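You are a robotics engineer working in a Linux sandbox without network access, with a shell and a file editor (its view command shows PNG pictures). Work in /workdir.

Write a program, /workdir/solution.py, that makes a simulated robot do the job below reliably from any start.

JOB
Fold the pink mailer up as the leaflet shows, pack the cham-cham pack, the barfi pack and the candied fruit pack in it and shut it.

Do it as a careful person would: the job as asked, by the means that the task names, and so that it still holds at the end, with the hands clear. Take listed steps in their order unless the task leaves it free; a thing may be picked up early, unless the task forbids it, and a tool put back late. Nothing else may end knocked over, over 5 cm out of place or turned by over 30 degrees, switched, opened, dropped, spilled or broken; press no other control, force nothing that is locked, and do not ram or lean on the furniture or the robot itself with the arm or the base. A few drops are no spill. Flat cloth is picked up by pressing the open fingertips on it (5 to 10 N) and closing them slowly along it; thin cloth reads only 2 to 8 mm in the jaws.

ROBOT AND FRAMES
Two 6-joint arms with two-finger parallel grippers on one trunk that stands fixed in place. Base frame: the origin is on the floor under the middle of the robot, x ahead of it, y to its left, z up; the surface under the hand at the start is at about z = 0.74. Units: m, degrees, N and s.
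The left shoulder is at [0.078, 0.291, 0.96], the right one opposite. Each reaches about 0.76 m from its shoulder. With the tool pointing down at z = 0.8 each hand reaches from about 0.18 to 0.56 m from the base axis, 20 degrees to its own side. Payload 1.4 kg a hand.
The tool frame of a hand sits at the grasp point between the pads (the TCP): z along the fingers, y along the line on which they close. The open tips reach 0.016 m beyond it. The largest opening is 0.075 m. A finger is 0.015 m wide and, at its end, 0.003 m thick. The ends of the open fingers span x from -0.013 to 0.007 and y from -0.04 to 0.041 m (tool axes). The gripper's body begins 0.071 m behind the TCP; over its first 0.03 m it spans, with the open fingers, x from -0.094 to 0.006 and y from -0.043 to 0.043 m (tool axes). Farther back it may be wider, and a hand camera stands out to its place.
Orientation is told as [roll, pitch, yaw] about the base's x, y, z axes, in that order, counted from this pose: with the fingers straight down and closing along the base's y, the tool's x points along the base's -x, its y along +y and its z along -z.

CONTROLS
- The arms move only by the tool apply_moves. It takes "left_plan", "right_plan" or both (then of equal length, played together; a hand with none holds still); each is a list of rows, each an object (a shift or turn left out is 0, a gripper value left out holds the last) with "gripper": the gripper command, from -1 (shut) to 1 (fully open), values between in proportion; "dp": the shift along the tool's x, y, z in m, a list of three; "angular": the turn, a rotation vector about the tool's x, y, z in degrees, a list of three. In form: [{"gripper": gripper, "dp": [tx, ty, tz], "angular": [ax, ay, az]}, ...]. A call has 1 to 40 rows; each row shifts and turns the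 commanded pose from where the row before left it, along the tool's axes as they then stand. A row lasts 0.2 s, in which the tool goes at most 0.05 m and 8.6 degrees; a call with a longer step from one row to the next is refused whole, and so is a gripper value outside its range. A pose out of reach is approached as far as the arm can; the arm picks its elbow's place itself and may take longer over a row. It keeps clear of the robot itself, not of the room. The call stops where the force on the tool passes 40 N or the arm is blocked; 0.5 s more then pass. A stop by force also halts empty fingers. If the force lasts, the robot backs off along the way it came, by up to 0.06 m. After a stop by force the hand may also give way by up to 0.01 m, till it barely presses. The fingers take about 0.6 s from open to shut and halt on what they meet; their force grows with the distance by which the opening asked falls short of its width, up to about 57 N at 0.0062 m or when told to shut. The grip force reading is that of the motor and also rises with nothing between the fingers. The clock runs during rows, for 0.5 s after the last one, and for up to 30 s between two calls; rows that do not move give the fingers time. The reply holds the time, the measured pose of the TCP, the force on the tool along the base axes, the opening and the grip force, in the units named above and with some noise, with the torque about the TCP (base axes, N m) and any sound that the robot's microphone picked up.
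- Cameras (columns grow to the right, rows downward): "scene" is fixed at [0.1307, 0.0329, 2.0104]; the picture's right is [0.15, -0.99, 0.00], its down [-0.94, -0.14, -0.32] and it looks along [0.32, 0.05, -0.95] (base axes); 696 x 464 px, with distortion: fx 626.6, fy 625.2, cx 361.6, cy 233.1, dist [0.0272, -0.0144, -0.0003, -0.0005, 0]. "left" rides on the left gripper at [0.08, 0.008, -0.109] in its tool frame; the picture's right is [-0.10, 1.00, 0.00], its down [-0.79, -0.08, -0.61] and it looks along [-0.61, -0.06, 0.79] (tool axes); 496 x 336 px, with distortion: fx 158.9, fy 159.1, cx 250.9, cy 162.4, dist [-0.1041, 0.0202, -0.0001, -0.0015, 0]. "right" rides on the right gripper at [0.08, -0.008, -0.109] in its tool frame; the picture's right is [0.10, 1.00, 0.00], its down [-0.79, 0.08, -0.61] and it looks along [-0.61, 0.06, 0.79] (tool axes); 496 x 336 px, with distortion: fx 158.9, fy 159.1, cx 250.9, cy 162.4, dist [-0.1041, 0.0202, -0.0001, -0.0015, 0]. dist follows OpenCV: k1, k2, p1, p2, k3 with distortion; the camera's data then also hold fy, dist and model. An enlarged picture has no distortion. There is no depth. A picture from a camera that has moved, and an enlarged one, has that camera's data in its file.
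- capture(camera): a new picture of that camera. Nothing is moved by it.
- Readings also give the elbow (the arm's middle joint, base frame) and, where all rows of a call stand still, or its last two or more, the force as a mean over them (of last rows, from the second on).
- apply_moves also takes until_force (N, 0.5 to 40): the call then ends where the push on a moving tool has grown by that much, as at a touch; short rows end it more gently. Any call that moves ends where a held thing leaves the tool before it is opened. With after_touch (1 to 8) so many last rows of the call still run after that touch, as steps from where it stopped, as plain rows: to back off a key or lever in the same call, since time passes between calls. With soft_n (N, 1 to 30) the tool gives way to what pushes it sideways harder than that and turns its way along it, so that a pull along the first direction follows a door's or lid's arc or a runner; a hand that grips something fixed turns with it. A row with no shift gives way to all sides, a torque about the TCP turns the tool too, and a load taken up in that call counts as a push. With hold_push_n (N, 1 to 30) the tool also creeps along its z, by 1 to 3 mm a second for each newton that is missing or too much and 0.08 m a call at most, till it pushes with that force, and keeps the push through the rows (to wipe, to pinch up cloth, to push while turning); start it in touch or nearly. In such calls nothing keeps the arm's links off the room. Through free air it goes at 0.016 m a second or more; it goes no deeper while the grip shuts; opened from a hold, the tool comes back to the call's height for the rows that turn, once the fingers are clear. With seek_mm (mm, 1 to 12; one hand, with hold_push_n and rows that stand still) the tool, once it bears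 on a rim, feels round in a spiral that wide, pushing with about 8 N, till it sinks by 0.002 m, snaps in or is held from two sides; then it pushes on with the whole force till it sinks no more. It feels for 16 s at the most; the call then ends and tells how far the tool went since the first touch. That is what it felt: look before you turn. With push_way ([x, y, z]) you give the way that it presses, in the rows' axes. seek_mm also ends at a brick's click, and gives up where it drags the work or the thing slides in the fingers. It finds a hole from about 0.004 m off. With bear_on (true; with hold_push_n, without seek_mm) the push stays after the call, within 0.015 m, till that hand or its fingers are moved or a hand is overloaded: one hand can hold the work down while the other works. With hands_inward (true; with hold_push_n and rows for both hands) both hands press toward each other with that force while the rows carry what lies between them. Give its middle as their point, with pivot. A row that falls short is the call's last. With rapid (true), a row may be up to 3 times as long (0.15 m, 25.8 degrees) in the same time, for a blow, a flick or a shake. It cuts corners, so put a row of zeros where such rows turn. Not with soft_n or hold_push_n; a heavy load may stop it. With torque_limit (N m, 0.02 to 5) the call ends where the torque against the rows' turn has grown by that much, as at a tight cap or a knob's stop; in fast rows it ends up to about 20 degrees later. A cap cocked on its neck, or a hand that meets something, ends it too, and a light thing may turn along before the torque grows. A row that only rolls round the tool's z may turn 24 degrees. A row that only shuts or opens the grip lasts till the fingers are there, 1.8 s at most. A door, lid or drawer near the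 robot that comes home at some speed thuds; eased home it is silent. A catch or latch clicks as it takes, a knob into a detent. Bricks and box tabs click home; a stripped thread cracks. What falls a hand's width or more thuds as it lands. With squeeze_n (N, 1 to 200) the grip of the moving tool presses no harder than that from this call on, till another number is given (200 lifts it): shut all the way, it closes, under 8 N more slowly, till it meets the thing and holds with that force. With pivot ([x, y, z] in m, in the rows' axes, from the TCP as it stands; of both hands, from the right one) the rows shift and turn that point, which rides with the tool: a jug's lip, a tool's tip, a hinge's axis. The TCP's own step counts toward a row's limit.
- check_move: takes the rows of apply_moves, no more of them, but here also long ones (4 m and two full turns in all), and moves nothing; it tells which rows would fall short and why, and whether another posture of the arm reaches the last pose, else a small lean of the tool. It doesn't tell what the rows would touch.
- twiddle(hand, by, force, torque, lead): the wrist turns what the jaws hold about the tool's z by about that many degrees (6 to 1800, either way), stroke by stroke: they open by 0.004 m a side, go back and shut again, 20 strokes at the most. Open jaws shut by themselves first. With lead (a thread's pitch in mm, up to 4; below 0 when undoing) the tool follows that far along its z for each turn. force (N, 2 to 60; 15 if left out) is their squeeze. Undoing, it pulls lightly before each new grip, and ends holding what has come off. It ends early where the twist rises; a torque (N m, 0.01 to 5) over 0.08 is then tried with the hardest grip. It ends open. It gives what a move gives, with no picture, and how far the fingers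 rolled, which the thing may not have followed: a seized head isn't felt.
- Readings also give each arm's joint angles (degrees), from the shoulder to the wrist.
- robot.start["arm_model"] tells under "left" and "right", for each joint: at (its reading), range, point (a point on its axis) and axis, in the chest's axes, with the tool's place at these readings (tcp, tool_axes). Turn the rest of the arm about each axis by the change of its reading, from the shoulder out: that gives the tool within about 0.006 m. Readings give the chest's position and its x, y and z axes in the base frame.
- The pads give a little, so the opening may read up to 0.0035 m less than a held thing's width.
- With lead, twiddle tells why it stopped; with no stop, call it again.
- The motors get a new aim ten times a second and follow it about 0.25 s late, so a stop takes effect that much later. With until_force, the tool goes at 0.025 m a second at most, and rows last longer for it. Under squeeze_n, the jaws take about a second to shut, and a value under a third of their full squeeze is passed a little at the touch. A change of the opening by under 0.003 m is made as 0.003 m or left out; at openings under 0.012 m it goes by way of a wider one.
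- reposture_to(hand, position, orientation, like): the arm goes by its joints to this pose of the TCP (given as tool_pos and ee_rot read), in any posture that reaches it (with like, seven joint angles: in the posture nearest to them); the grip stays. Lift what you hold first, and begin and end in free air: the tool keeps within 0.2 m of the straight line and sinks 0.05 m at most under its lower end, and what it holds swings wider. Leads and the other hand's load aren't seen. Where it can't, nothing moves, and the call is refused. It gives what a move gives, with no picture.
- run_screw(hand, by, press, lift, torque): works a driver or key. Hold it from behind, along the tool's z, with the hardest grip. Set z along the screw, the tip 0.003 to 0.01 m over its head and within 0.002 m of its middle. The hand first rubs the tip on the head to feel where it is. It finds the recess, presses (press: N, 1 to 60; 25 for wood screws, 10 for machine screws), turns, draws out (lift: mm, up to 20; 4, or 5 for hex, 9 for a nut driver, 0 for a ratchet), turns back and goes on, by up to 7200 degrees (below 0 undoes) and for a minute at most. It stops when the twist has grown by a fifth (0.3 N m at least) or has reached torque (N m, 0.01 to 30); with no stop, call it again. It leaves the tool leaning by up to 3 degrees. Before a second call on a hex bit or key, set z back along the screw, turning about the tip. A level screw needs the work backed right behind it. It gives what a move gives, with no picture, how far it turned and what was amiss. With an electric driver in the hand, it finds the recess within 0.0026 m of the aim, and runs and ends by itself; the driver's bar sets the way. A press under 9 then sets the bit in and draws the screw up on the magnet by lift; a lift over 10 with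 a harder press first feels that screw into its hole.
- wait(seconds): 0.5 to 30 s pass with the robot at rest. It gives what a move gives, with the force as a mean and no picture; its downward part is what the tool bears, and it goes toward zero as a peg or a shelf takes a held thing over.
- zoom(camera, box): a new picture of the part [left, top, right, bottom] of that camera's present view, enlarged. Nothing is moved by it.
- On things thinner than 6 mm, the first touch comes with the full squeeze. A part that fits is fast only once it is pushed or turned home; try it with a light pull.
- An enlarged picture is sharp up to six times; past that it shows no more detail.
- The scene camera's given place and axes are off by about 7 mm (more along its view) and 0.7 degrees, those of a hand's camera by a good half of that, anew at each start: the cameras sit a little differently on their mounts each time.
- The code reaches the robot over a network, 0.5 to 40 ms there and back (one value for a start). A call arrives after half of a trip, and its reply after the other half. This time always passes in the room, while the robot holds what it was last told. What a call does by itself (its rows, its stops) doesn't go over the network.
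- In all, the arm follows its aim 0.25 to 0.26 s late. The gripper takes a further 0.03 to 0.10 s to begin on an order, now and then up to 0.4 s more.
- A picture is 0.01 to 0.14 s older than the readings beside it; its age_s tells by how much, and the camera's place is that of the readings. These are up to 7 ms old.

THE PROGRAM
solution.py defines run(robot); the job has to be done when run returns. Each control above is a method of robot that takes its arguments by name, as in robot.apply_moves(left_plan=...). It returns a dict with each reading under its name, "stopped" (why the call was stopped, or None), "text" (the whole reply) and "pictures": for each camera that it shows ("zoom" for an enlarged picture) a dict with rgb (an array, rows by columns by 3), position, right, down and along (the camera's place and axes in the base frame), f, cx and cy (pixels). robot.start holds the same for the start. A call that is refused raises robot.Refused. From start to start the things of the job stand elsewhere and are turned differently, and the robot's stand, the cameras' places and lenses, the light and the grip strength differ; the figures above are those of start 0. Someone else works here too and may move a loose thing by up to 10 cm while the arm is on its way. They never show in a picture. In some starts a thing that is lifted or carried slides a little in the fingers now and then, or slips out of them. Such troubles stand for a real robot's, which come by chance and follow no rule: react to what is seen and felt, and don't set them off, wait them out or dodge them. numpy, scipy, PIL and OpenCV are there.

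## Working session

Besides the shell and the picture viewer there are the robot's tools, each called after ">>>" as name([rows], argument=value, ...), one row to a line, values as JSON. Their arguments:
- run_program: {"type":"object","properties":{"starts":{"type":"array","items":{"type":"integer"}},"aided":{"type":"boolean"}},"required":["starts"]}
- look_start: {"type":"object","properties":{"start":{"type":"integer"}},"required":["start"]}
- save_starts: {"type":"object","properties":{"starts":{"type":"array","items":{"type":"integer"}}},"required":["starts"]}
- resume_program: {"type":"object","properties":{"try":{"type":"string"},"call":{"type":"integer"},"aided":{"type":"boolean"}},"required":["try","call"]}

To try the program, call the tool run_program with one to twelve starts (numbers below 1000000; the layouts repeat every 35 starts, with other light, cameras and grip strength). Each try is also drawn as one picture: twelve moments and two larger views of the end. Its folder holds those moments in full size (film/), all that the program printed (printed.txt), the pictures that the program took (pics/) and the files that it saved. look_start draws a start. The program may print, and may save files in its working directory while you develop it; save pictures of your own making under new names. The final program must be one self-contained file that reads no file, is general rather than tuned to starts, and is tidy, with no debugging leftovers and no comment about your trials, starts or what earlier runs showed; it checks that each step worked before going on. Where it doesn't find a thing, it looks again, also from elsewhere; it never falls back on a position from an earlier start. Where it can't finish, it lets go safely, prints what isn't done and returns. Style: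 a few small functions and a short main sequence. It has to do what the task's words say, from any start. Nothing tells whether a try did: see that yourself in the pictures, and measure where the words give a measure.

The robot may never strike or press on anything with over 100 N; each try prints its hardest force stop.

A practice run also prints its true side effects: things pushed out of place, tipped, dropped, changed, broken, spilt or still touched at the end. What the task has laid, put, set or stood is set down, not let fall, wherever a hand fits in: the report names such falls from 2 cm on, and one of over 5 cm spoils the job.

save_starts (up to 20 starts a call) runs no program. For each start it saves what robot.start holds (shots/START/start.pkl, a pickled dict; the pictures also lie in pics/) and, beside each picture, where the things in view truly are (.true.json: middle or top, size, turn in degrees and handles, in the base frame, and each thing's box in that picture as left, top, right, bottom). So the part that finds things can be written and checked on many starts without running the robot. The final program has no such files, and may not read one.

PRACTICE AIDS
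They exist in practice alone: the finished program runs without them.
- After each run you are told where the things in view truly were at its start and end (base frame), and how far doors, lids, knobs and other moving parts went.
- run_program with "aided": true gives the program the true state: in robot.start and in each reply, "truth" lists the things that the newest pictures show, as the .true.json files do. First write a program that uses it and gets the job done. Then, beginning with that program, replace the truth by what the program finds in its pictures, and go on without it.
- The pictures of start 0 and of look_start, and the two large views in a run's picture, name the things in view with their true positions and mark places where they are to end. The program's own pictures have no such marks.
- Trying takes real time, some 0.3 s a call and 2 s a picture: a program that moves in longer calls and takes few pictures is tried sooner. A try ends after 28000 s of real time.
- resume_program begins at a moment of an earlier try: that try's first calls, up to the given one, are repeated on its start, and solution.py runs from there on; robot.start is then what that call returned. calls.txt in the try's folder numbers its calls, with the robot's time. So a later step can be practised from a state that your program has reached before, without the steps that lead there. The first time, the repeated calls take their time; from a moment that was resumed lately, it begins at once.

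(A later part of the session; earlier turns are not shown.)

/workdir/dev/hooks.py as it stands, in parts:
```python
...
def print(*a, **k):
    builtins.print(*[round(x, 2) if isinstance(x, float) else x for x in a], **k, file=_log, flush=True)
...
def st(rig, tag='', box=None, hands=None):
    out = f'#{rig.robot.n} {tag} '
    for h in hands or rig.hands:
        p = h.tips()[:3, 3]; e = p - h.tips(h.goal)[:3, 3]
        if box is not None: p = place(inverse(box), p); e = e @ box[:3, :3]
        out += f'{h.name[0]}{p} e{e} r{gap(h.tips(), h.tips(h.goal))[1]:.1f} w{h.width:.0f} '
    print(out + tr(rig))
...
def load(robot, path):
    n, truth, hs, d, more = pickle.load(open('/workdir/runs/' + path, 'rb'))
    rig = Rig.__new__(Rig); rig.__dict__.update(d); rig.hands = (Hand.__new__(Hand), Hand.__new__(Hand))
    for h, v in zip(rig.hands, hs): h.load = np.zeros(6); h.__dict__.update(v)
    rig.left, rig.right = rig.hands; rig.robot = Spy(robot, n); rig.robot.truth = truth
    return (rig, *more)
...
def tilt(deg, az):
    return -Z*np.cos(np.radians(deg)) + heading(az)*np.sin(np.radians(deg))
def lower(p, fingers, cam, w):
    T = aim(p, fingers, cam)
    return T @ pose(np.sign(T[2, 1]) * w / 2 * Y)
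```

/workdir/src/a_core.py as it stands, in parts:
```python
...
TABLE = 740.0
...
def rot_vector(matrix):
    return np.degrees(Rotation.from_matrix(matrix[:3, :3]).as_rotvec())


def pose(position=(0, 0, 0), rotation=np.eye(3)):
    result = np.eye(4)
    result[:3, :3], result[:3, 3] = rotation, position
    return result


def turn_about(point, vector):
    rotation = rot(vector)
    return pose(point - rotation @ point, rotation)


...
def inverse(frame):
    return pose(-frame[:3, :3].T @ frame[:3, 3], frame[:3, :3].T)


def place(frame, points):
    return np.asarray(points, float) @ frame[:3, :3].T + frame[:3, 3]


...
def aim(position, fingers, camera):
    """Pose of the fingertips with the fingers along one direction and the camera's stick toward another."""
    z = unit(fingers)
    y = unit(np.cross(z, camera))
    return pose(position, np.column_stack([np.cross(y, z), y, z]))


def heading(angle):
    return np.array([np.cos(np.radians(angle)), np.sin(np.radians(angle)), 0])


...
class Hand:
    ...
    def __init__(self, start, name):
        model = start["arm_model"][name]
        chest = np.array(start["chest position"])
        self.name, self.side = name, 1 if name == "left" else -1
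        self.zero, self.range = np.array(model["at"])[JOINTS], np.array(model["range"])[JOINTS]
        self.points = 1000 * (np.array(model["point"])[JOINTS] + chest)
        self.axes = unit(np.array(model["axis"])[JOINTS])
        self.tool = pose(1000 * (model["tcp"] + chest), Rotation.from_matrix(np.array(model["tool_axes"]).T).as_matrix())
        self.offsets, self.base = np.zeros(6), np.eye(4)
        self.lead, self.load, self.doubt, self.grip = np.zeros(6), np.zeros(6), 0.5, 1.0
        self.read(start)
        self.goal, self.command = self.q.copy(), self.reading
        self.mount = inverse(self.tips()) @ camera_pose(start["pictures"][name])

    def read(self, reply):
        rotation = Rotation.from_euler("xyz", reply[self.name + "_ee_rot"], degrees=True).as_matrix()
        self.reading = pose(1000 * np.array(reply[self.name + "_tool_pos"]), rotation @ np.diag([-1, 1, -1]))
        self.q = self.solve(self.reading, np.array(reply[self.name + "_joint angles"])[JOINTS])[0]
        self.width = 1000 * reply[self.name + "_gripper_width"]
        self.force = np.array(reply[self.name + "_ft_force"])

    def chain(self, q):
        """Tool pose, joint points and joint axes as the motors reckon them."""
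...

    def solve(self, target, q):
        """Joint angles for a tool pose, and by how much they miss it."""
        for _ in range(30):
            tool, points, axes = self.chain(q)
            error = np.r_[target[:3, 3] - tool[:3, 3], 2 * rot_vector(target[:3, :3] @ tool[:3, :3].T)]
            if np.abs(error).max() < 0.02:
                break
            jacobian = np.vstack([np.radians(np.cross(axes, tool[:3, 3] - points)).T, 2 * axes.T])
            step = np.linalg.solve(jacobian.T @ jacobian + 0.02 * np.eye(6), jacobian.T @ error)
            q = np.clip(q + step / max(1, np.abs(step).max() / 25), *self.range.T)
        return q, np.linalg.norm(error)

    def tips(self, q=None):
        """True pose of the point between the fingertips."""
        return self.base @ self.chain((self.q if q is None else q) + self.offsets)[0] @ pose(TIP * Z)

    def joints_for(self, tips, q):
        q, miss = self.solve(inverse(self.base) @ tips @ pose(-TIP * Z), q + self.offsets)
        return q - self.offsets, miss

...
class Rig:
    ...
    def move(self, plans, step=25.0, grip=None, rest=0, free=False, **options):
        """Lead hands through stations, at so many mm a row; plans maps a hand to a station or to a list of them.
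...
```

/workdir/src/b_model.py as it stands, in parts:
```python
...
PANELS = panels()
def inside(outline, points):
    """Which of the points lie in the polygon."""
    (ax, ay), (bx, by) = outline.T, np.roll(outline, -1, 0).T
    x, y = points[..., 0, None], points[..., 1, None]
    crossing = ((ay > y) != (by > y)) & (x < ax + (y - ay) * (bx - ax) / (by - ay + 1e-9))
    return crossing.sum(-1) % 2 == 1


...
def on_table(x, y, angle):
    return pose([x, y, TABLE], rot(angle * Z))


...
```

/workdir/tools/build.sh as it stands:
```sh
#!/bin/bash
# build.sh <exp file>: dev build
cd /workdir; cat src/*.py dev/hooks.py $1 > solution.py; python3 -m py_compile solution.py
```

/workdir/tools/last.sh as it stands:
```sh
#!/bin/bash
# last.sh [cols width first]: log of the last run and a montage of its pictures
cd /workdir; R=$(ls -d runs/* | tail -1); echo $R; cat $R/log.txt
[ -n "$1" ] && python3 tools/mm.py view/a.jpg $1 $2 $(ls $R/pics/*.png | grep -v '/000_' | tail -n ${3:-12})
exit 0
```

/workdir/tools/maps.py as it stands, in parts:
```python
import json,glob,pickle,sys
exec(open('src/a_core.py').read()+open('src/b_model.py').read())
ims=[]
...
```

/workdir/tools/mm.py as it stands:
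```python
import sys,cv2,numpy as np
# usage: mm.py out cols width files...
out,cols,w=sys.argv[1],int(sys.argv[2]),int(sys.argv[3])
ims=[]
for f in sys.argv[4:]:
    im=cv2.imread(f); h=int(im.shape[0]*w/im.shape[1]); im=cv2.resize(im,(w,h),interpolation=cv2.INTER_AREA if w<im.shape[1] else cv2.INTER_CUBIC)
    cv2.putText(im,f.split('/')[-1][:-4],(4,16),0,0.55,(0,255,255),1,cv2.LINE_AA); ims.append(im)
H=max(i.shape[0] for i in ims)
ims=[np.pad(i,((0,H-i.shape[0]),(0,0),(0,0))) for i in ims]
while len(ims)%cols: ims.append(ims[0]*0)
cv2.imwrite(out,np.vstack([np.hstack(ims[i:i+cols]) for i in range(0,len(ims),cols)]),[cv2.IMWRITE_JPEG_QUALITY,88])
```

View /workdir/view/a.jpg

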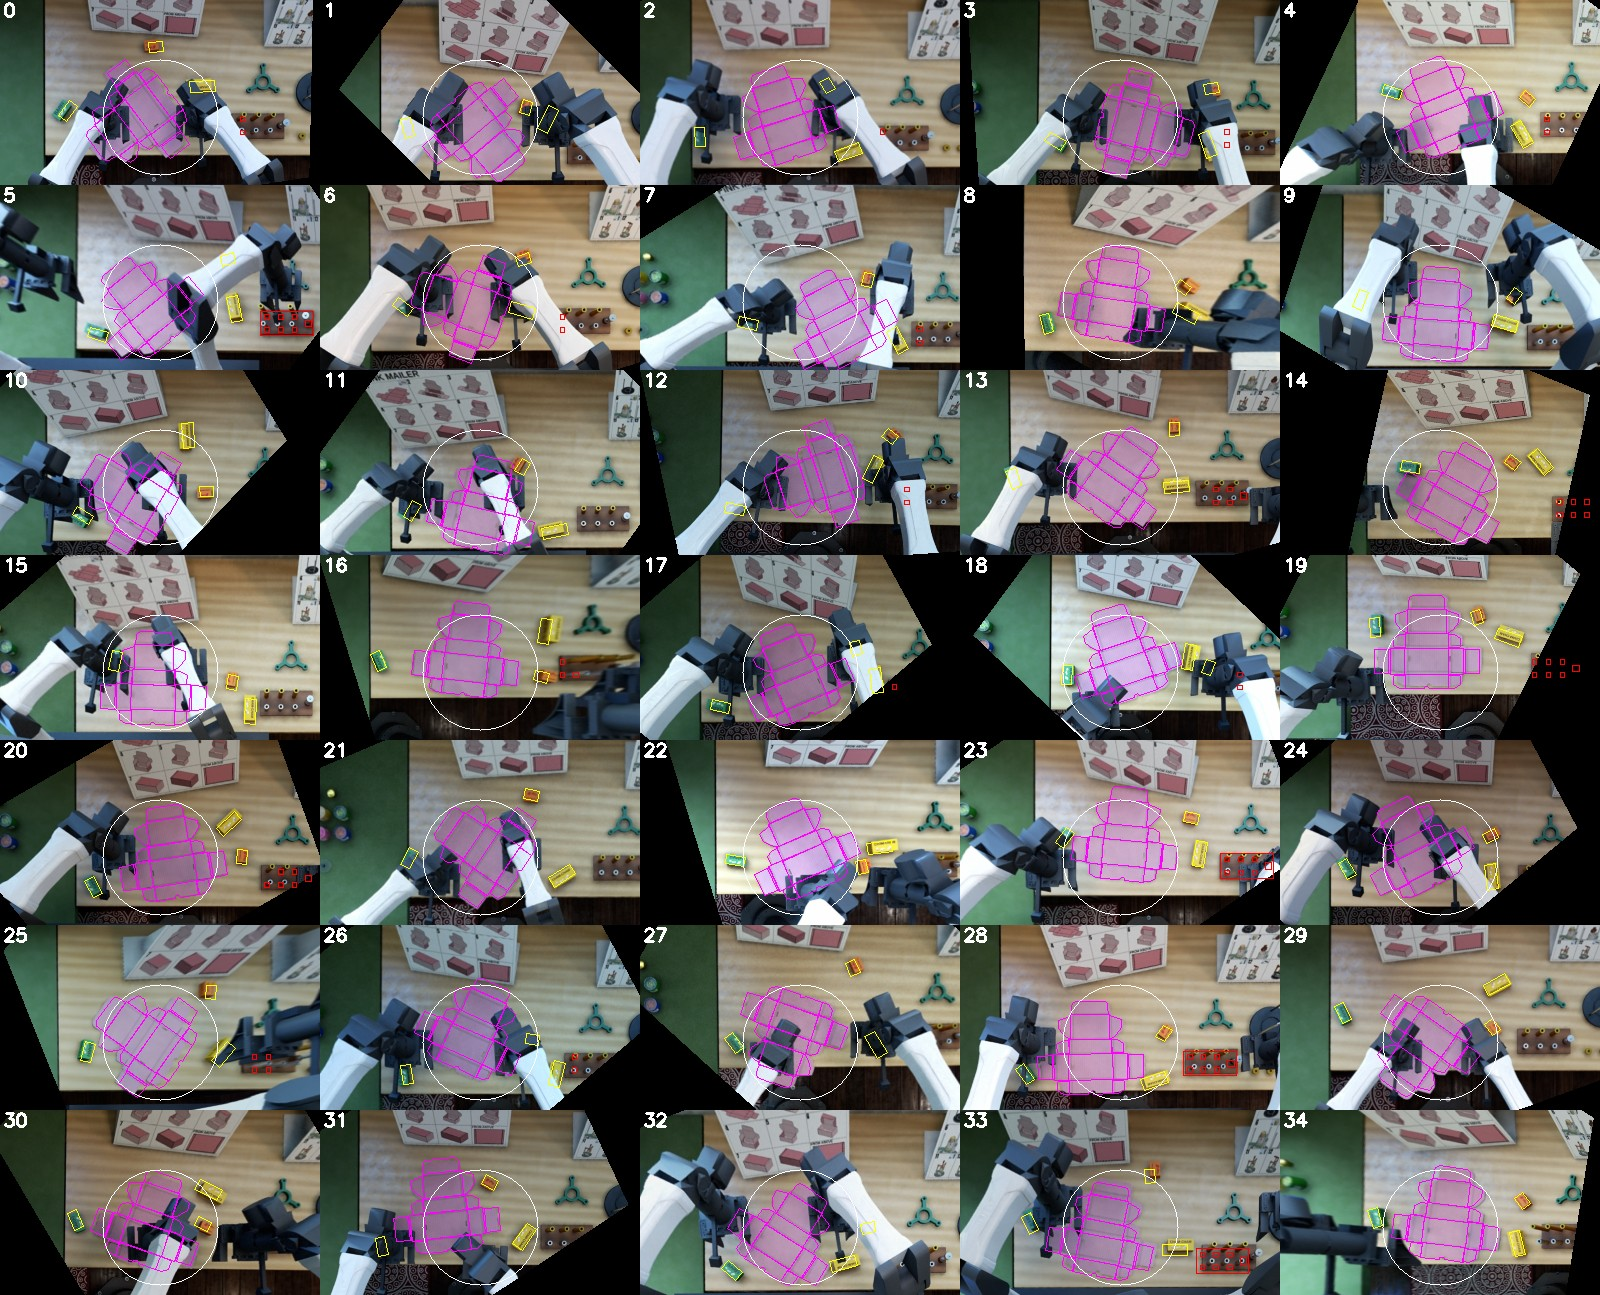

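```bash
cd /workdir
cat > dev/e14.py <<'E'
def exp(robot):
    rig,B=load(robot,'008_start34/ck_cal.pkl'); L,R=rig.hands
    def at(Bx,u,z,v=50): return aim(place(Bx,[u,v,z]),-Z,-X)
    rig.move({L:at(B,-110,40,80),R:at(B,110,40,80)},grip={L:0,R:0},free=True); st(rig,'up',B)
    for N in(3,8):
        rig.move({L:[at(B,-110,3,80),(at(B,-110,3,80),-N*Z)],R:[at(B,110,3,80),(at(B,110,3,80),-N*Z)]},step=8); st(rig,'down',B)
        for d in(20,40,60,30,0):
            Bx=pose([0,d,0])@B; f=-N*Z+Y*N*0.5*(1 if d in(20,40,60) else -1)
            rig.move({L:(at(Bx,-110,3,80),f),R:(at(Bx,110,3,80),f)},step=8); st(rig,f'{d}',Bx); print('  F',L.force,R.force)
        rig.move({L:[at(B,-110,3,80),at(B,-110,20,80)],R:[at(B,110,3,80),at(B,110,20,80)]},step=8); st(rig,'up',B)
E
tools/build.sh dev/e14.py
```

```text
(no output)
```

>>> resume_program(try="008_start34", call=29, aided=true)

```text
start 34: the program ran to its end; ended at 55 s after 15 calls; force stops 0; side effects: none; picture: runs/022_start34/film.png
truly, at the start (base frame, m): pink mailer middle [0.412, -0.018, 0.741], turned -97.0 degrees; cham-cham pack middle [0.368, -0.308, 0.752], turned -166.0 degrees; pink mailer inside top [0.416, -0.018, 0.743], turned -97.0 degrees; barfi pack middle [0.47, 0.261, 0.75], turned 16.0 degrees; candied fruit pack middle [0.538, -0.327, 0.75], turned 36.0 degrees; pink mailer left front ear middle [0.347, 0.099, 0.741], turned to -0.0 degrees (shut 90.0, open 0.0); pink mailer front wall middle [0.333, -0.007, 0.741], turned to 0.0 degrees (shut 90.0, open 0.0); pink mailer left outer wall middle [0.427, 0.099, 0.741], turned to -0.0 degrees (shut 90.0, open 0.0); pink mailer left wall top middle [0.431, 0.131, 0.741], turned to -0.0 degrees (shut 90.0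, open 0.0); pink mailer left inner wall middle [0.435, 0.162, 0.741], turned to -0.0 degrees (shut 90.0, open 0.0); pink mailer right front ear middle [0.321, -0.114, 0.741], turned to -0.0 degrees (shut 90.0, open 0.0); pink mailer left back ear middle [0.504, 0.079, 0.741], turned to 0.0 degrees (shut 90.0, open 0.0); pink mailer right inner wall middle [0.39, -0.197, 0.741], turned to -0.0 degrees (shut 90.0, open 0.0); pink mailer right wall top middle [0.394, -0.166, 0.741], turned to -0.0 degrees (shut 90.0, open 0.0); pink mailer right outer wall middle [0.398, -0.134, 0.741], turned to -0.0 degrees (shut 90.0, open 0.0); pink mailer back wall middle [0.492, -0.028, 0.741], turned to -0.0 degrees (shut 90.0, open 0.0)
truly, at the end (base frame, m): pink mailer middle [0.41, -0.012, 0.742], turned -98.0 degrees; cham-cham pack middle [0.368, -0.308, 0.752], turned -166.0 degrees; pink mailer inside top [0.414, -0.013, 0.743], turned -98.0 degrees; barfi pack middle [0.472, 0.27, 0.75], turned 6.0 degrees; candied fruit pack middle [0.538, -0.327, 0.75], turned 36.0 degrees; pink mailer left back ear middle [0.504, 0.082, 0.742], turned to -0.0 degrees (shut 90.0, open 0.0); pink mailer right back ear middle [0.473, -0.13, 0.742], turned to -0.0 degrees (shut 90.0, open 0.0); pink mailer right lid wing middle [0.554, -0.133, 0.742], turned to 0.0 degrees (shut 90.0, open 0.0); pink mailer left outer wall middle [0.427, 0.104, 0.742], turned to 0.0 degrees (shut 90.0, open 0.0); pink mailer left lid wing middle [0.583, 0.061, 0.742], turned to 0.0 degrees (shut 90.0, open 0.0); pink mailer right outer wall middle [0.393, -0.128, 0.742], turned to 0.0 degrees (shut 90.0, open 0.0); pink mailer left wall top middle [0.432, 0.136, 0.742], turned to 0.0 degrees (shut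 90.0, open 0.0); pink mailer right wall top middle [0.388, -0.16, 0.742], turned to 0.0 degrees (shut 90.0, open 0.0); pink mailer back wall middle [0.49, -0.024, 0.742], turned to 0.0 degrees (shut 90.0, open 0.0); pink mailer left inner wall middle [0.437, 0.167, 0.742], turned to 0.0 degrees (shut 90.0, open 0.0); pink mailer right inner wall middle [0.384, -0.192, 0.742], turned to 0.0 degrees (shut 90.0, open 0.0)
truly, parts that move: pink mailer left front ear turns from 90 (shut) to 0 (open) degrees: -0 at the start, -0 to -0 on the way, -0 at the end; pink mailer front wall turns from 90 (shut) to 0 (open) degrees: 0 at the start, 0 to 0 on the way, 0 at the end; pink mailer left outer wall turns from 90 (shut) to 0 (open) degrees: -0 at the start, -0 to -0 on the way, 0 at the end; pink mailer left wall top turns from 90 (shut) to 0 (open) degrees: -0 at the start, -0 to -0 on the way, 0 at the end; pink mailer left inner wall turns from 90 (shut) to 0 (open) degrees: -0 at the start, -0 to -0 on the way, 0 at the end; pink mailer right front ear turns from 90 (shut) to 0 (open) degrees: -0 at the start, -0 to -0 on the way, -0 at the end; pink mailer left back ear turns from 90 (shut) to 0 (open) degrees: 0 at the start, 0 to 0 on the way, -0 at the end; pink mailer right inner wall turns from 90 (shut) to 0 (open) degrees: -0 at the start, -0 to -0 on the way, 0 at the end
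```

```bash
cd /workdir; tools/last.sh | cut -c1-150
```

```text
runs/022_start34
#30 up l[-107.    79.1   37.2] e[ 3.1 -0.8 -2.7] r0.7 w0 r[107.5  79.5  40.2] e[-2.5 -0.5  0.2] r0.5 w0 [412 -18 741 y-97 t0] lbe0 rbe0 lo-0 ro-0 rw0 
#31 down l[-107.5   77.4    4.6] e[ 2.5 -2.6  1.6] r0.7 w0 r[107.7  78.7   3.9] e[-2.3 -1.3  0.9] r0.4 w0 [412 -18 742 y-97 t0] rbe-0 lbe-0 lo0 ro0 rw
#32 20 l[-111.2   79.1    5.2] e[-1.2 -0.9  2.2] r0.4 w0 r[109.9  80.1   4.7] e[-0.1  0.1  1.7] r0.1 w0 [413 -5 742 y-97 t0] rbe-0 lbe-0 lo0 ro0 rw0 l
  F [ 0.  -0.4 -0.1] [-2.3 -3.4  3.1]
#33 40 l[-111.    79.5    5. ] e[-1.  -0.5  2. ] r0.2 w0 r[110.8  81.3   4.7] e[0.8 1.3 1.7] r0.4 w0 [413 9 742 y-96 t0] rbe-0 lbe-0 lo0 ro0 rw0 lt0 l
  F [-1.  -0.8  2.7] [-3.7 -3.7  4.2]
#34 60 l[-110.1   80.4    5.2] e[-0.1  0.4  2.2] r0.1 w0 r[111.7  81.9   5. ] e[1.7 1.9 2. ] r0.6 w0 [413 24 742 y-96 t0] rbe-0 lbe-0 lo0 ro0 lt0 rw0 
  F [ 5.7 -3.   1.7] [-5.5 -5.9  4.1]
#35 30 l[-107.8   80.     4.8] e[2.2 0.  1.8] r0.5 w0 r[110.6  82.2   5.2] e[0.6 2.2 2.2] r0.6 w0 [412 8 742 y-97 t0] rbe-0 lbe0 lo0 ro0 rw0 lw0 lt0 r
  F [1.8 0.9 3.2] [2.  2.5 0.9]
#36 0 l[-108.9   80.6    4.8] e[1.1 0.6 1.8] r0.7 w0 r[109.9  81.    5.3] e[-0.1  1.   2.3] r0.3 w0 [411 -12 742 y-98 t0] lbe-0 rbe-0 rw0 lw0 lo0 ro0 
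  F [-1.6  2.4  3.1] [4.  3.2 0.6]
#37 up l[-109.7   78.9   18. ] e[ 0.3 -1.1 -2. ] r0.2 w0 r[109.9  80.7  19.6] e[-0.1  0.7 -0.4] r0.1 w0 [411 -12 742 y-98 t0] lbe0 rbe-0 lo0 rw0 lw0 r
#38 down l[-109.3   78.3    3.2] e[ 0.7 -1.7  0.2] r0.1 w0 r[109.9  81.1   3.2] e[-0.1  1.1  0.2] r0.2 w0 [411 -12 742 y-98 t0] lbe-0 rbe-0 rw0 lo0 lw
#39 20 l[-116.3   80.1    4. ] e[-6.3  0.1  1. ] r0.7 w0 r[106.4  80.5   3.7] e[-3.6  0.5  0.7] r0.6 w0 [411 4 742 y-97 t0] lbe-0 rbe-0 rw0 lo0 lw0 ro
  F [ 0.8 -2.8  3.7] [-3.2 -4.5  8.3]
#40 40 l[-115.3   80.6    3.8] e[-5.3  0.6  0.8] r1.0 w0 r[106.7  81.    4.3] e[-3.3  1.   1.3] r0.6 w0 [411 20 742 y-97 t0] rbe-0 lbe-0 rw0 lo0 lw0 r
  F [ 3.5 -4.1  5.1] [-0.2 -4.3 10. ]
#41 60 l[-114.9   80.5    3.7] e[-4.9  0.5  0.7] r1.1 w0 r[108.1  82.2   4.2] e[-1.9  2.2  1.2] r0.4 w0 [411 36 742 y-97 t0] rbe-0 lbe-0 rw0 lo0 lw0 r
  F [ 3.8 -4.4  6.5] [-2.8 -6.8  7.9]
#42 30 l[-108.    80.9    3.5] e[2.  0.9 0.5] r0.5 w0 r[113.2  84.3   4.5] e[3.2 4.3 1.5] r0.9 w0 [411 14 742 y-98 t0] lbe-0 rbe-0 rw0 lw0 lo0 ro0 lt0
  F [-5.8  6.4  8.6] [5.6 5.6 6.6]
#43 0 l[-107.    82.     3.6] e[3.  2.  0.6] r1.0 w0 r[114.5  82.6   4.1] e[4.5 2.6 1.1] r1.2 w0 [410 -12 742 y-98 t0] lbe-0 rbe-0 rw0 lw0 lo0 ro0 lt0
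  F [-5.9  5.9  9.3] [3.4 5.7 7.7]
#44 up l[-107.7   79.2   18.8] e[ 2.3 -0.8 -1.2] r0.4 w0 r[111.9  81.8  18.9] e[ 1.9  1.8 -1.1] r0.7 w0 [410 -12 742 y-98 t0] lbe-0 rbe-0 rw0 lo0 lw0 
real 43.9 cpu 0.85
```

```bash
cd /workdir
cat > dev/e15.py <<'E'
def exp(robot):
    rig,B=load(robot,'008_start34/ck_cal.pkl'); L,R=rig.hands
    for w,t,N,step in((0,0,5,25),(40,0,5,8),(0,25,5,8),(30,25,5,8),(0,0,5,3)):
        def at(s,d,z): return lower(place(B,[-s*100,80,z])+d*X,tilt(t,-90*s),-X,w)
        m=rig.robot.fresh.get('pink mailer')
        rig.move({h:at(h.side,0,25) for h in rig.hands},grip={L:w,R:w},rest=2,free=True)
        rig.move({h:[at(h.side,0,3),(at(h.side,0,3),-N*Z)] for h in rig.hands},step=8); st(rig,f'down {w} {t} {N} {step}',B)
        for d,f in((-40,-1),(0,1)):
            F=-N*Z+X*N*0.65*f
            rig.move({h:[(at(h.side,-40-d,3),F),(at(h.side,d,3),F)] for h in rig.hands},step=step); st(rig,f'{d}',B)
        rig.move({h:[at(h.side,0,3),at(h.side,0,25)] for h in rig.hands},step=8)
E
tools/build.sh dev/e15.py
```

```text
(no output)
```

>>> resume_program(try="008_start34", call=29, aided=true)

```text
start 34: the program ran to its end; ended at 51 s after 10 calls; force stops 0; side effects: none; picture: runs/023_start34/film.png
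truly, at the start (base frame, m): pink mailer middle [0.412, -0.018, 0.741], turned -97.0 degrees; cham-cham pack middle [0.368, -0.308, 0.752], turned -166.0 degrees; pink mailer inside top [0.416, -0.018, 0.743], turned -97.0 degrees; barfi pack middle [0.47, 0.261, 0.75], turned 16.0 degrees; candied fruit pack middle [0.538, -0.327, 0.75], turned 36.0 degrees; pink mailer left front ear middle [0.347, 0.099, 0.741], turned to -0.0 degrees (shut 90.0, open 0.0); pink mailer front wall middle [0.333, -0.007, 0.741], turned to 0.0 degrees (shut 90.0, open 0.0); pink mailer left outer wall middle [0.427, 0.099, 0.741], turned to -0.0 degrees (shut 90.0, open 0.0); pink mailer left wall top middle [0.431, 0.131, 0.741], turned to -0.0 degrees (shut 90.0, open 0.0); pink mailer left inner wall middle [0.435, 0.162, 0.741], turned to -0.0 degrees (shut 90.0, open 0.0); pink mailer right front ear middle [0.321, -0.114, 0.741], turned to -0.0 degrees (shut 90.0, open 0.0); pink mailer left back ear middle [0.504, 0.079, 0.741], turned to 0.0 degrees (shut 90.0, open 0.0); pink mailer right inner wall middle [0.39, -0.197, 0.741], turned to -0.0 degrees (shut 90.0, open 0.0); pink mailer right wall top middle [0.394, -0.166, 0.741], turned to -0.0 degrees (shut 90.0, open 0.0); pink mailer right outer wall middle [0.398, -0.134, 0.741], turned to -0.0 degrees (shut 90.0, open 0.0); pink mailer back wall middle [0.492, -0.028, 0.741], turned to -0.0 degrees (shut 90.0, open 0.0)
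truly, at the end (base frame, m): pink mailer middle [0.427, -0.012, 0.742], turned -102.0 degrees; cham-cham pack middle [0.368, -0.308, 0.752], turned -166.0 degrees; pink mailer inside top [0.431, -0.013, 0.743], turned -102.0 degrees; barfi pack middle [0.47, 0.261, 0.75], turned 16.0 degrees; candied fruit pack middle [0.538, -0.327, 0.75], turned 36.0 degrees; pink mailer right back ear middle [0.482, -0.134, 0.742], turned to 0.0 degrees (shut 90.0, open 0.0); pink mailer left back ear middle [0.526, 0.076, 0.742], turned to 0.0 degrees (shut 90.0, open 0.0); pink mailer left outer wall middle [0.451, 0.103, 0.742], turned to -0.0 degrees (shut 90.0, open 0.0); pink mailer left wall top middle [0.458, 0.134, 0.742], turned to 0.0 degrees (shut 90.0, open 0.0); pink mailer right outer wall middle [0.402, -0.127, 0.742], turned to 0.0 degrees (shut 90.0, open 0.0); pink mailer right lid wing middle [0.563, -0.142, 0.742], turned to 0.0 degrees (shut 90.0, open 0.0); pink mailer right wall top middle [0.396, -0.159, 0.742], turned to 0.0 degrees (shut 90.0, open 0.0); pink mailer left inner wall middle [0.465, 0.165, 0.742], turned to 0.0 degrees (shut 90.0, open 0.0); pink mailer back wall middle [0.506, -0.029, 0.741], turned to -0.0 degrees (shut 90.0, open 0.0); pink mailer left lid wing middle [0.603, 0.05, 0.742], turned to 0.0 degrees (shut 90.0, open 0.0); pink mailer right inner wall middle [0.389, -0.19, 0.742], turned to 0.0 degrees (shut 90.0, open 0.0)
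truly, parts that move: pink mailer left front ear turns from 90 (shut) to 0 (open) degrees: -0 at the start, -0 to -0 on the way, -0 at the end; pink mailer front wall turns from 90 (shut) to 0 (open) degrees: 0 at the start, 0 to 0 on the way, 0 at the end; pink mailer left outer wall turns from 90 (shut) to 0 (open) degrees: -0 at the start, -0 to -0 on the way, -0 at the end; pink mailer left wall top turns from 90 (shut) to 0 (open) degrees: -0 at the start, -0 to -0 on the way, 0 at the end; pink mailer left inner wall turns from 90 (shut) to 0 (open) degrees: -0 at the start, -0 to -0 on the way, 0 at the end; pink mailer right front ear turns from 90 (shut) to 0 (open) degrees: -0 at the start, -0 to -0 on the way, -0 at the end; pink mailer left back ear turns from 90 (shut) to 0 (open) degrees: 0 at the start, 0 to 0 on the way, 0 at the end; pink mailer right inner wall turns from 90 (shut) to 0 (open) degrees: -0 at the start, -0 to -0 on the way, 0 at the end
```

```bash
cd /workdir; tools/last.sh | sed 's/\] [a-zA-Z]*-\?[0-9] .*t0\] /]/; s/e\[[^]]*\]//g' | cut -c1-130
```

```text
runs/023_start34
#31 down 0 0 5 25 l[-97.2  78.6   4.2]  r0.5 w0 r[97.9 79.1  3.9]  r0.3 w0 [412 -18 742 y-97 t0] rbe-0 lbe-0 lo0 ro0 rw0 lw0 lt-0 
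#32 -40 l[-94.6  21.3  -2.7]  r4.3 w0 r[107.7  34.6   4.9]  r1.2 w0 [385 -18 742 y-99 t0] rbe0 lbe0 lo0 ro0 lt0 rt0 rw0 B0 lw0 ri0
#33 0 l[-95.   97.2  13. ]  r4.5 w0 r[98.8 90.2  4.3]  r2.5 w0 [423 -17 742 y-99 t0] rbe-0 lbe-0 lo0 ro0 rw0 lt0 lw0 rt0 B0 li0 ri
#36 down 40 0 5 8 l[-100.5   75.8    4.6]  r0.8 w40 r[101.6  81.5   3.6]  r0.4 w40 [423 -17 742 y-99 t0] rbe0 lbe-0 lo-0 ro0 lt0 r
#37 -40 l[-92.3  33.2   5.1]  r1.5 w40 r[105.5  34.5   5.2]  r1.3 w40 [391 -14 742 y-101 t0] rbe-0 lbe0 lo-0 ro0 lt0 rt0 rw0 li0 B
#38 0 l[-99.6  82.    4.8]  r1.1 w40 r[99.1 85.4  4. ]  r1.2 w40 [426 -13 742 y-102 t0] rbe0 lbe0 lo0 lt0 ro0 rw0 rt0 B0 li0 lw0 r
Traceback (most recent call last):
  File "solution.py", line 570, in run
    try: exp(robot)
         ~~~^^^^^^^
  File "solution.py", line 583, in exp
    rig.move({h:at(h.side,0,25) for h in rig.hands},grip={L:w,R:w},rest=2,free=True)
    ~~~~~~~~^^^^^^^^^^^^^^^^^^^^^^^^^^^^^^^^^^^^^^^^^^^^^^^^^^^^^^^^^^^^^^^^^^^^^^^^
  File "solution.py", line 217, in move
    done = self.play(self.in_short_rows({h: h.commands(p + p[-1:] * rest) for h, p in paths.items()}), **options)
                                            ~~~~~~~~~~^^^^^^^^^^^^^^^^^^^
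  File "solution.py", line 158, in commands
    raise Failed(f"the {self.name} hand cannot reach {target[:3, 3].round()}")
<run_path>.Failed: the left hand cannot reach [498.  71. 765.]

real 26.71 cpu 0.98
```

```bash
cd /workdir
cat > tools/off.py <<'E'
# offline: exec sources, load a checkpoint without robot
NOLOG=1
import glob
exec(''.join(open(f).read() for f in sorted(glob.glob('/workdir/src/*.py')))+open('/workdir/dev/hooks.py').read())
del print
class Dummy:
    start={}; Refused=Exception
def offline(path='008_start34/ck_cal.pkl'): return load(Dummy(),path)
E
cat > /tmp/t.py <<'E'
exec(open('/workdir/tools/off.py').read())
rig,B=offline(); L,R=rig.hands
print(L.range, L.zero, L.points, L.axes)
q=L.goal
for t in(0,7,14,21,25):
    T=aim([498,71,765],tilt(t,-90),-X); q,m=L.joints_for(T,q); print(t,q,m)
E
python3 /tmp/t.py
```

```text
[[-148.  173.]
 [ -88.  118.]
 [   2.  175.]
 [ -88.   88.]
 [   2.  178.]
 [-118.  118.]] [36.  24.9 80.6 74.2 90.5 36. ] [[  60.1  299.9  919. ]
 [  76.3  288.1  959.9]
 [ 166.   222.9 1199.4]
 [ 370.    74.7 1191.9]
 [ 402.3   51.2 1118.1]
 [ 370.6   74.6 1082.6]] [[ 0.   0.  -1. ]
 [ 0.6  0.8  0. ]
 [ 0.6  0.8  0. ]
 [ 0.6  0.8  0. ]
 [ 0.8 -0.6  0. ]
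 [-0.  -0.   1. ]]
0 [25.7 84.  12.4 82.6 89.7 22.9] 0.9027051605184394
7 [23.5 98.1  0.6 88.1 83.3 20.7] 73.79398493041535
14 [ 21.2 118.7   0.6  88.1  76.2  17.3] 252.25269123187473
21 [ 19.  118.7   0.6  88.1  69.1  14.8] 244.03395974371946
25 [ 17.7 118.7   0.6  88.1  65.   13.4] 238.11932536570845
```

```bash
cd /workdir; cat > /tmp/t.py <<'E'
exec(open('/workdir/tools/off.py').read())
rig,B=offline(); L,R=rig.hands
print(L.tool, L.offsets, L.base, L.goal)
for q0 in (L.goal, L.zero):
  T=aim([498,71,765],-Z,-X); q,m=L.joints_for(T,q0); print(q,m); print(L.chain(q)[1])
E
python3 /tmp/t.py
```

```text
[[ -1.    0.    0.  327.8]
 [  0.    1.    0.   75. ]
 [ -0.    0.   -1.  951.2]
 [  0.    0.    0.    1. ]] [ 0.  -0.7  1.4 -0.1  0.1  2.8] [[ 1.  -0.  -0.   1.5]
 [-0.   1.  -0.   5.3]
 [ 0.   0.   1.   0.5]
 [ 0.   0.   0.   1. ]] [-27.2  -2.  105.2  76.8  90.  -27.2]
[25.7 84.  12.4 82.6 89.7 22.9] 0.9027051605184394
[[  60.1  299.9  919. ]
 [  78.2  291.2  959.9]
 [ 314.8  177.6  987.4]
 [ 540.3   69.3 1019.8]
 [ 577.2   51.6  946.6]
 [ 542.    68.3  910.6]]
[25.7 84.  12.4 82.6 89.7 22.9] 0.902705160518604
[[  60.1  299.9  919. ]
 [  78.2  291.2  959.9]
 [ 314.8  177.6  987.4]
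 [ 540.3   69.3 1019.8]
 [ 577.2   51.6  946.6]
 [ 542.    68.3  910.6]]
```

```bash
cd /workdir
python3 - <<'E'
s=open('src/a_core.py').read()
a=s.index('    def solve(self, target, q):'); b=s.index('    def tips(self, q=None):')
s=s[:a]+'''    def solve(self, target, q):
        """Joint angles for a tool pose, and by how much they miss it."""
        for _ in range(40):
            tool, points, axes = self.chain(q)
            error = np.r_[target[:3, 3] - tool[:3, 3], 2 * rot_vector(target[:3, :3] @ tool[:3, :3].T)]
            miss = np.linalg.norm(error)
            if miss < 0.03:
                break
            jacobian = np.vstack([np.radians(np.cross(axes, tool[:3, 3] - points)).T, 2 * axes.T])
            step = np.linalg.solve(jacobian.T @ jacobian + (0.005 + 0.02 * miss) * np.eye(6), jacobian.T @ error)
            q = np.clip(q + step, *self.range.T)
        return q, miss

'''+s[b:]
s=s.replace('''        self.points = 1000 * (np.array(model["point"])''','''        self.range[2, 0] = 18
        self.points = 1000 * (np.array(model["point"])''')
open('src/a_core.py','w').write(s)
s=open('src/b_model.py').read()
s+='''

class Box:
    """Where the mailer stands and how far each crease is folded."""

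    def __init__(self, frame, angles=None):
        self.frame, self.angles = frame, dict(dict.fromkeys(PANELS, 0.0), **{}) | (angles or {})

    def bent(self, angles):
        return Box(self.frame, self.angles | angles)

    def panel(self, name):
        """Pose that takes a panel from its place in the flat blank to where it is now."""
        parent, point, axis, _ = PANELS[name]
        return self.frame if parent is None else self.panel(parent) @ turn_about(point, axis * self.angles[name])

    def at(self, point, name="floor"):
        return place(self.panel(name), point)

    def way(self, vector, name="floor"):
        return self.panel(name)[:3, :3] @ np.asarray(vector, float)
'''
open('src/b_model.py','w').write(s)
E
cat >> tools/off.py <<'E'
def _seg(a,b,n): return np.linspace(a,b,n)
def hand_points(w):
    P=[];tag=[]
    def add(p,t): p=np.reshape(p,(-1,3)); P.append(p); tag.extend([t]*len(p))
    for s in(1,-1):
        for z in np.arange(0,-69,-4.):
            rear=np.interp(-z,[0,50,61,68],[-5.5,-52,-70,-95]); th=np.interp(-z,[0,25,68],[2.5,6.5,24])
            for x in np.linspace(6.3,rear,int((6.3-rear)/8)+2):
                f=1 if x>-15 else 0.5
                add([[x,s*w/2,z],[x,s*(w/2+th*f),z]],'tip' if z>-13 else 'finger')
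    g=lambda xs,ys,zs: np.stack(np.meshgrid(xs,ys,zs),-1)
    add(g(_seg(-96,6.5,9),_seg(-w/2-36,w/2+36,8),[-68,-78]),'carriage')
    add(g(_seg(-96,6.5,9),_seg(-42,42,7),[-78,-102]),'body')
    for z in range(-110,-200,-15): add([[-44+29*np.cos(a),29*np.sin(a),z] for a in np.arange(0,6.28,.6)],'motor')
    add(g(_seg(-15,80,9),[0],[-138]),'stick'); add(g([72,102],[-20,20],[-122,-150]),'camera')
    return np.vstack(P),np.array(tag)
def arm_points(h,q,w):
    P,t=hand_points(w); P=place(h.tips(q),P)
    _,pts,ax=h.chain(q+h.offsets); pts=place(h.base,pts); S=[];sph=np.array([[1,0,0],[-1,0,0],[0,1,0],[0,-1,0],[0,0,1],[0,0,-1]])
    for c,r in [(pts[4]+ax[4]*d,32) for d in(-60,-30,0,25)]+[(pts[3],38)]+[(p,32) for p in _seg(pts[3],pts[2],7)]: S.append(c+r*sph)
    S=np.vstack(S); return np.vstack([P,S]),np.r_[t,['wrist']*len(S)]
def panel_gap(box,name,P):
    l=place(inverse(box.panel(name)),P); o=PANELS[name][3]; a,b=o,np.roll(o,-1,0); d=b-a
    t=np.clip(((l[:,None,:2]-a)*d).sum(-1)/(d*d).sum(-1),0,1); e=np.linalg.norm(l[:,None,:2]-a-t[...,None]*d,axis=-1).min(1)*~inside(o,l)
    return np.hypot(e,np.maximum(abs(l[:,2]-1.5)-1.5,0))
from scipy.spatial import cKDTree
def check(tag,box,items,skip=(),near=8):
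    """items: {hand:(pose,w)}"""
    out=f'{tag}:'; A={}
    for h,(T,w) in items.items():
        h.range[2,0]=18
        q,m=h.joints_for(T,h.goal)
        if m>1: q,m=min((h.joints_for(T,s) for s in(h.zero,np.array([0,30,100,0,90,0.]))),key=lambda r:r[1])
        if m<1: h.goal=q
        P,t=A[h]=arm_points(h,q,w); out+=f' {h.name[0]}{q.round().astype(int).tolist()}'+(f' MISS{m:.0f}' if m>1 else '')
        body=t!='tip'; z=P[body,2]-TABLE; i=z.argmin()
        if t[body][i]!='finger' and z[i]<40: out+=f' table:{t[body][i]}{z[i]:.0f}'
        mid=(abs(P[:,1])<260)&(P[:,2]<1000)
        if P[mid,0].min()<190: out+=f' trunk x{P[mid,0].min():.0f}'
        for n in PANELS:
            if n in skip: continue
            d=panel_gap(box,n,P[body]); i=d.argmin()
            if d[i]<near: out+=f' {n}:{t[body][i]}{d[i]:.0f}'
    if len(A)==2:
        (P,t),(Q,u)=A.values(); d,j=cKDTree(Q).query(P); i=d.argmin(); out+=f' hands {t[i]}/{u[j[i]]} {d[i]:.0f}'
    print(out.replace("'",''))
E
cat > /tmp/t.py <<'E'
exec(open('/workdir/tools/off.py').read())
rig,B=offline(); L,R=rig.hands
def lean(point,side,back,cam):
    return aim(point,[-np.tan(np.radians(side)),np.tan(np.radians(back)),-1],cam)
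W=('wing',1)
for x0,y0,yaw in((380,0,-90),(400,0,-90),(400,0,-105)):
    b=Box(on_table(x0,y0,yaw)); print(x0,yaw)
    for a in(0,60):
        bb=b.bent({W:a}); check(f'pry{a}',bb,{R:(b.frame@lean(place(inverse(b.frame)@bb.panel(W),[126.5,171,1]),10,15,-Y)@pose(-20*Y*0),0),L:(b.frame@lean([-20,171,3],-30,15,-X-Y),0)})
    for psi in(0,15):
      for back,lid,om in((0,0,40),(30,0,35),(60,0,30),(90,0,25),(120,-30,25),(150,-60,25)):
        bb=b.bent({W:om,'back':back,'lid':lid}); G=bb.panel(W)@aim([103,168,1.5],-heading(psi),-Y)
        check(f'psi{psi} {back}',bb,{R:(G,3),L:(b.frame@lean([-30,20 if back<70 else -30,3],-35,25,-X),0)},skip=[W])
E
python3 /tmp/t.py
```

```text
380 -90
pry0: r[17, 62, 63, 38, 85, 15] l[24, 65, 58, 30, 69, -15] hands body/carriage 80
pry60: r[19, 60, 56, 46, 86, 18] l[24, 65, 58, 30, 69, -15] hands body/body 54
psi0 0: r[8, 80, 36, 54, 41, 8] l[39, 35, 129, -23, 78, -57] floor:finger7 hands camera/carriage 173
psi0 30: r[7, 47, 95, -1, 39, 6] l[39, 35, 129, -23, 78, -57] floor:finger7 hands carriage/carriage 154
psi0 60: r[8, 35, 128, -48, 37, 3] l[39, 35, 129, -23, 78, -57] floor:finger7 hands tip/carriage 120
psi0 90: r[8, 40, 147, -88, 33, -6] MISS22 table:camera10 l[45, 30, 138, -29, 82, -53] floor:finger7 hands tip/carriage 113
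psi0 120: r[9, 39, 153, -88, 33, -9] MISS30 table:camera4 l[45, 30, 138, -29, 82, -53] floor:finger7 hands tip/carriage 98
psi0 150: r[9, 42, 156, -88, 32, -12] MISS38 table:camera-14 l[45, 30, 138, -29, 82, -53] floor:finger7 hands tip/carriage 100
psi15 0: r[8, 91, 17, 70, 40, 4] MISS29 l[39, 35, 129, -23, 78, -57] floor:finger7 hands tip/tip 173
psi15 30: r[8, 59, 65, 40, 39, -11] l[39, 35, 129, -23, 78, -57] floor:finger7 hands tip/carriage 161
psi15 60: r[9, 32, 112, -6, 39, -15] l[39, 35, 129, -23, 78, -57] floor:finger7 hands tip/carriage 120
psi15 90: r[11, 23, 145, -54, 38, -23] l[45, 30, 138, -29, 82, -53] floor:finger7 hands tip/carriage 116
psi15 120: r[12, 22, 152, -60, 39, -22] l[45, 30, 138, -29, 82, -53] floor:finger7 hands tip/carriage 98
psi15 150: r[13, 27, 157, -71, 40, -22] table:camera22 l[45, 30, 138, -29, 82, -53] floor:finger7 hands tip/carriage 91
400 -90
pry0: r[16, 67, 51, 43, 85, 15] l[23, 71, 46, 36, 69, -16] hands body/carriage 80
pry60: r[19, 67, 43, 52, 86, 17] l[23, 71, 46, 36, 69, -16] hands body/body 54
psi0 0: r[7, 91, 17, 63, 41, 9] MISS8 l[37, 37, 124, -20, 77, -59] floor:finger7 hands camera/carriage 170
psi0 30: r[7, 51, 88, 3, 39, 6] l[37, 37, 124, -20, 77, -59] floor:finger7 hands carriage/carriage 154
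psi0 60: r[7, 37, 122, -45, 36, 3] l[37, 37, 124, -20, 77, -59] floor:finger7 hands tip/carriage 120
psi0 90: r[8, 42, 142, -88, 32, -5] MISS18 table:camera10 l[42, 32, 135, -26, 81, -55] floor:finger7 hands tip/carriage 114
psi0 120: r[8, 41, 149, -88, 33, -8] MISS26 table:camera2 l[42, 32, 135, -26, 81, -55] floor:finger7 hands tip/carriage 98
psi0 150: r[9, 44, 152, -88, 32, -11] MISS35 table:camera-16 l[42, 32, 135, -26, 81, -55] floor:finger7 hands tip/carriage 99
psi15 0: r[7, 91, 17, 65, 40, 8] MISS36 l[37, 37, 124, -20, 77, -59] floor:finger7 hands camera/carriage 170
psi15 30: r[8, 65, 53, 46, 39, -11] l[37, 37, 124, -20, 77, -59] floor:finger7 hands tip/carriage 161
psi15 60: r[9, 35, 106, -4, 39, -16] l[37, 37, 124, -20, 77, -59] floor:finger7 hands tip/carriage 120
psi15 90: r[10, 25, 140, -51, 38, -24] l[42, 32, 135, -26, 81, -55] floor:finger7 hands tip/carriage 116
psi15 120: r[11, 24, 147, -57, 39, -23] l[42, 32, 135, -26, 81, -55] floor:finger7 hands tip/carriage 98
psi15 150: r[12, 28, 152, -67, 40, -22] table:camera22 l[42, 32, 135, -26, 81, -55] floor:finger7 hands tip/carriage 91
400 -105
pry0: r[13, 53, 79, 29, 89, 26] l[27, 87, 17, 53, 65, -27] MISS14 lid:finger0 hands body/carriage 81
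pry60: r[16, 52, 72, 38, 89, 29] l[27, 87, 17, 53, 65, -27] MISS14 lid:finger0 hands body/body 58
psi0 0: r[3, 62, 76, 22, 43, 23] l[33, 38, 119, -11, 66, -75] floor:finger7 hands camera/carriage 173
psi0 30: r[5, 39, 113, -21, 48, 20] l[33, 38, 119, -11, 66, -75] floor:finger7 hands carriage/carriage 154
psi0 60: r[8, 31, 140, -63, 51, 11] l[33, 38, 119, -11, 66, -75] floor:finger7 hands tip/carriage 120
psi0 90: r[14, 35, 157, -88, 53, -7] MISS39 table:camera12 l[36, 32, 132, -19, 68, -73] floor:finger7 hands tip/carriage 116
psi0 120: r[17, 34, 162, -88, 56, -8] MISS47 table:camera9 trunk x168 l[36, 32, 132, -19, 68, -73] floor:finger7 hands tip/carriage 106
psi0 150: r[20, 37, 164, -88, 57, -9] MISS57 table:camera-4 trunk x155 l[36, 32, 132, -19, 68, -73] floor:finger7 hands tip/carriage 112
psi15 0: r[3, 90, 20, 72, 39, 6] table:carriage16 l[33, 38, 119, -11, 66, -75] floor:finger7 hands tip/tip 186
psi15 30: r[5, 46, 91, 15, 43, 5] l[33, 38, 119, -11, 66, -75] floor:finger7 hands tip/carriage 161
psi15 60: r[9, 24, 128, -25, 49, -1] l[33, 38, 119, -11, 66, -75] floor:finger7 hands tip/carriage 120
psi15 90: r[16, 20, 155, -68, 57, -13] l[36, 32, 132, -19, 68, -73] floor:finger7 hands tip/carriage 116
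psi15 120: r[20, 21, 161, -75, 61, -12] trunk x174 l[36, 32, 132, -19, 68, -73] floor:finger7 hands tip/carriage 98
psi15 150: r[23, 30, 164, -88, 64, -11] table:camera22 trunk x155 l[36, 32, 132, -19, 68, -73] floor:finger7 hands tip/carriage 91
```

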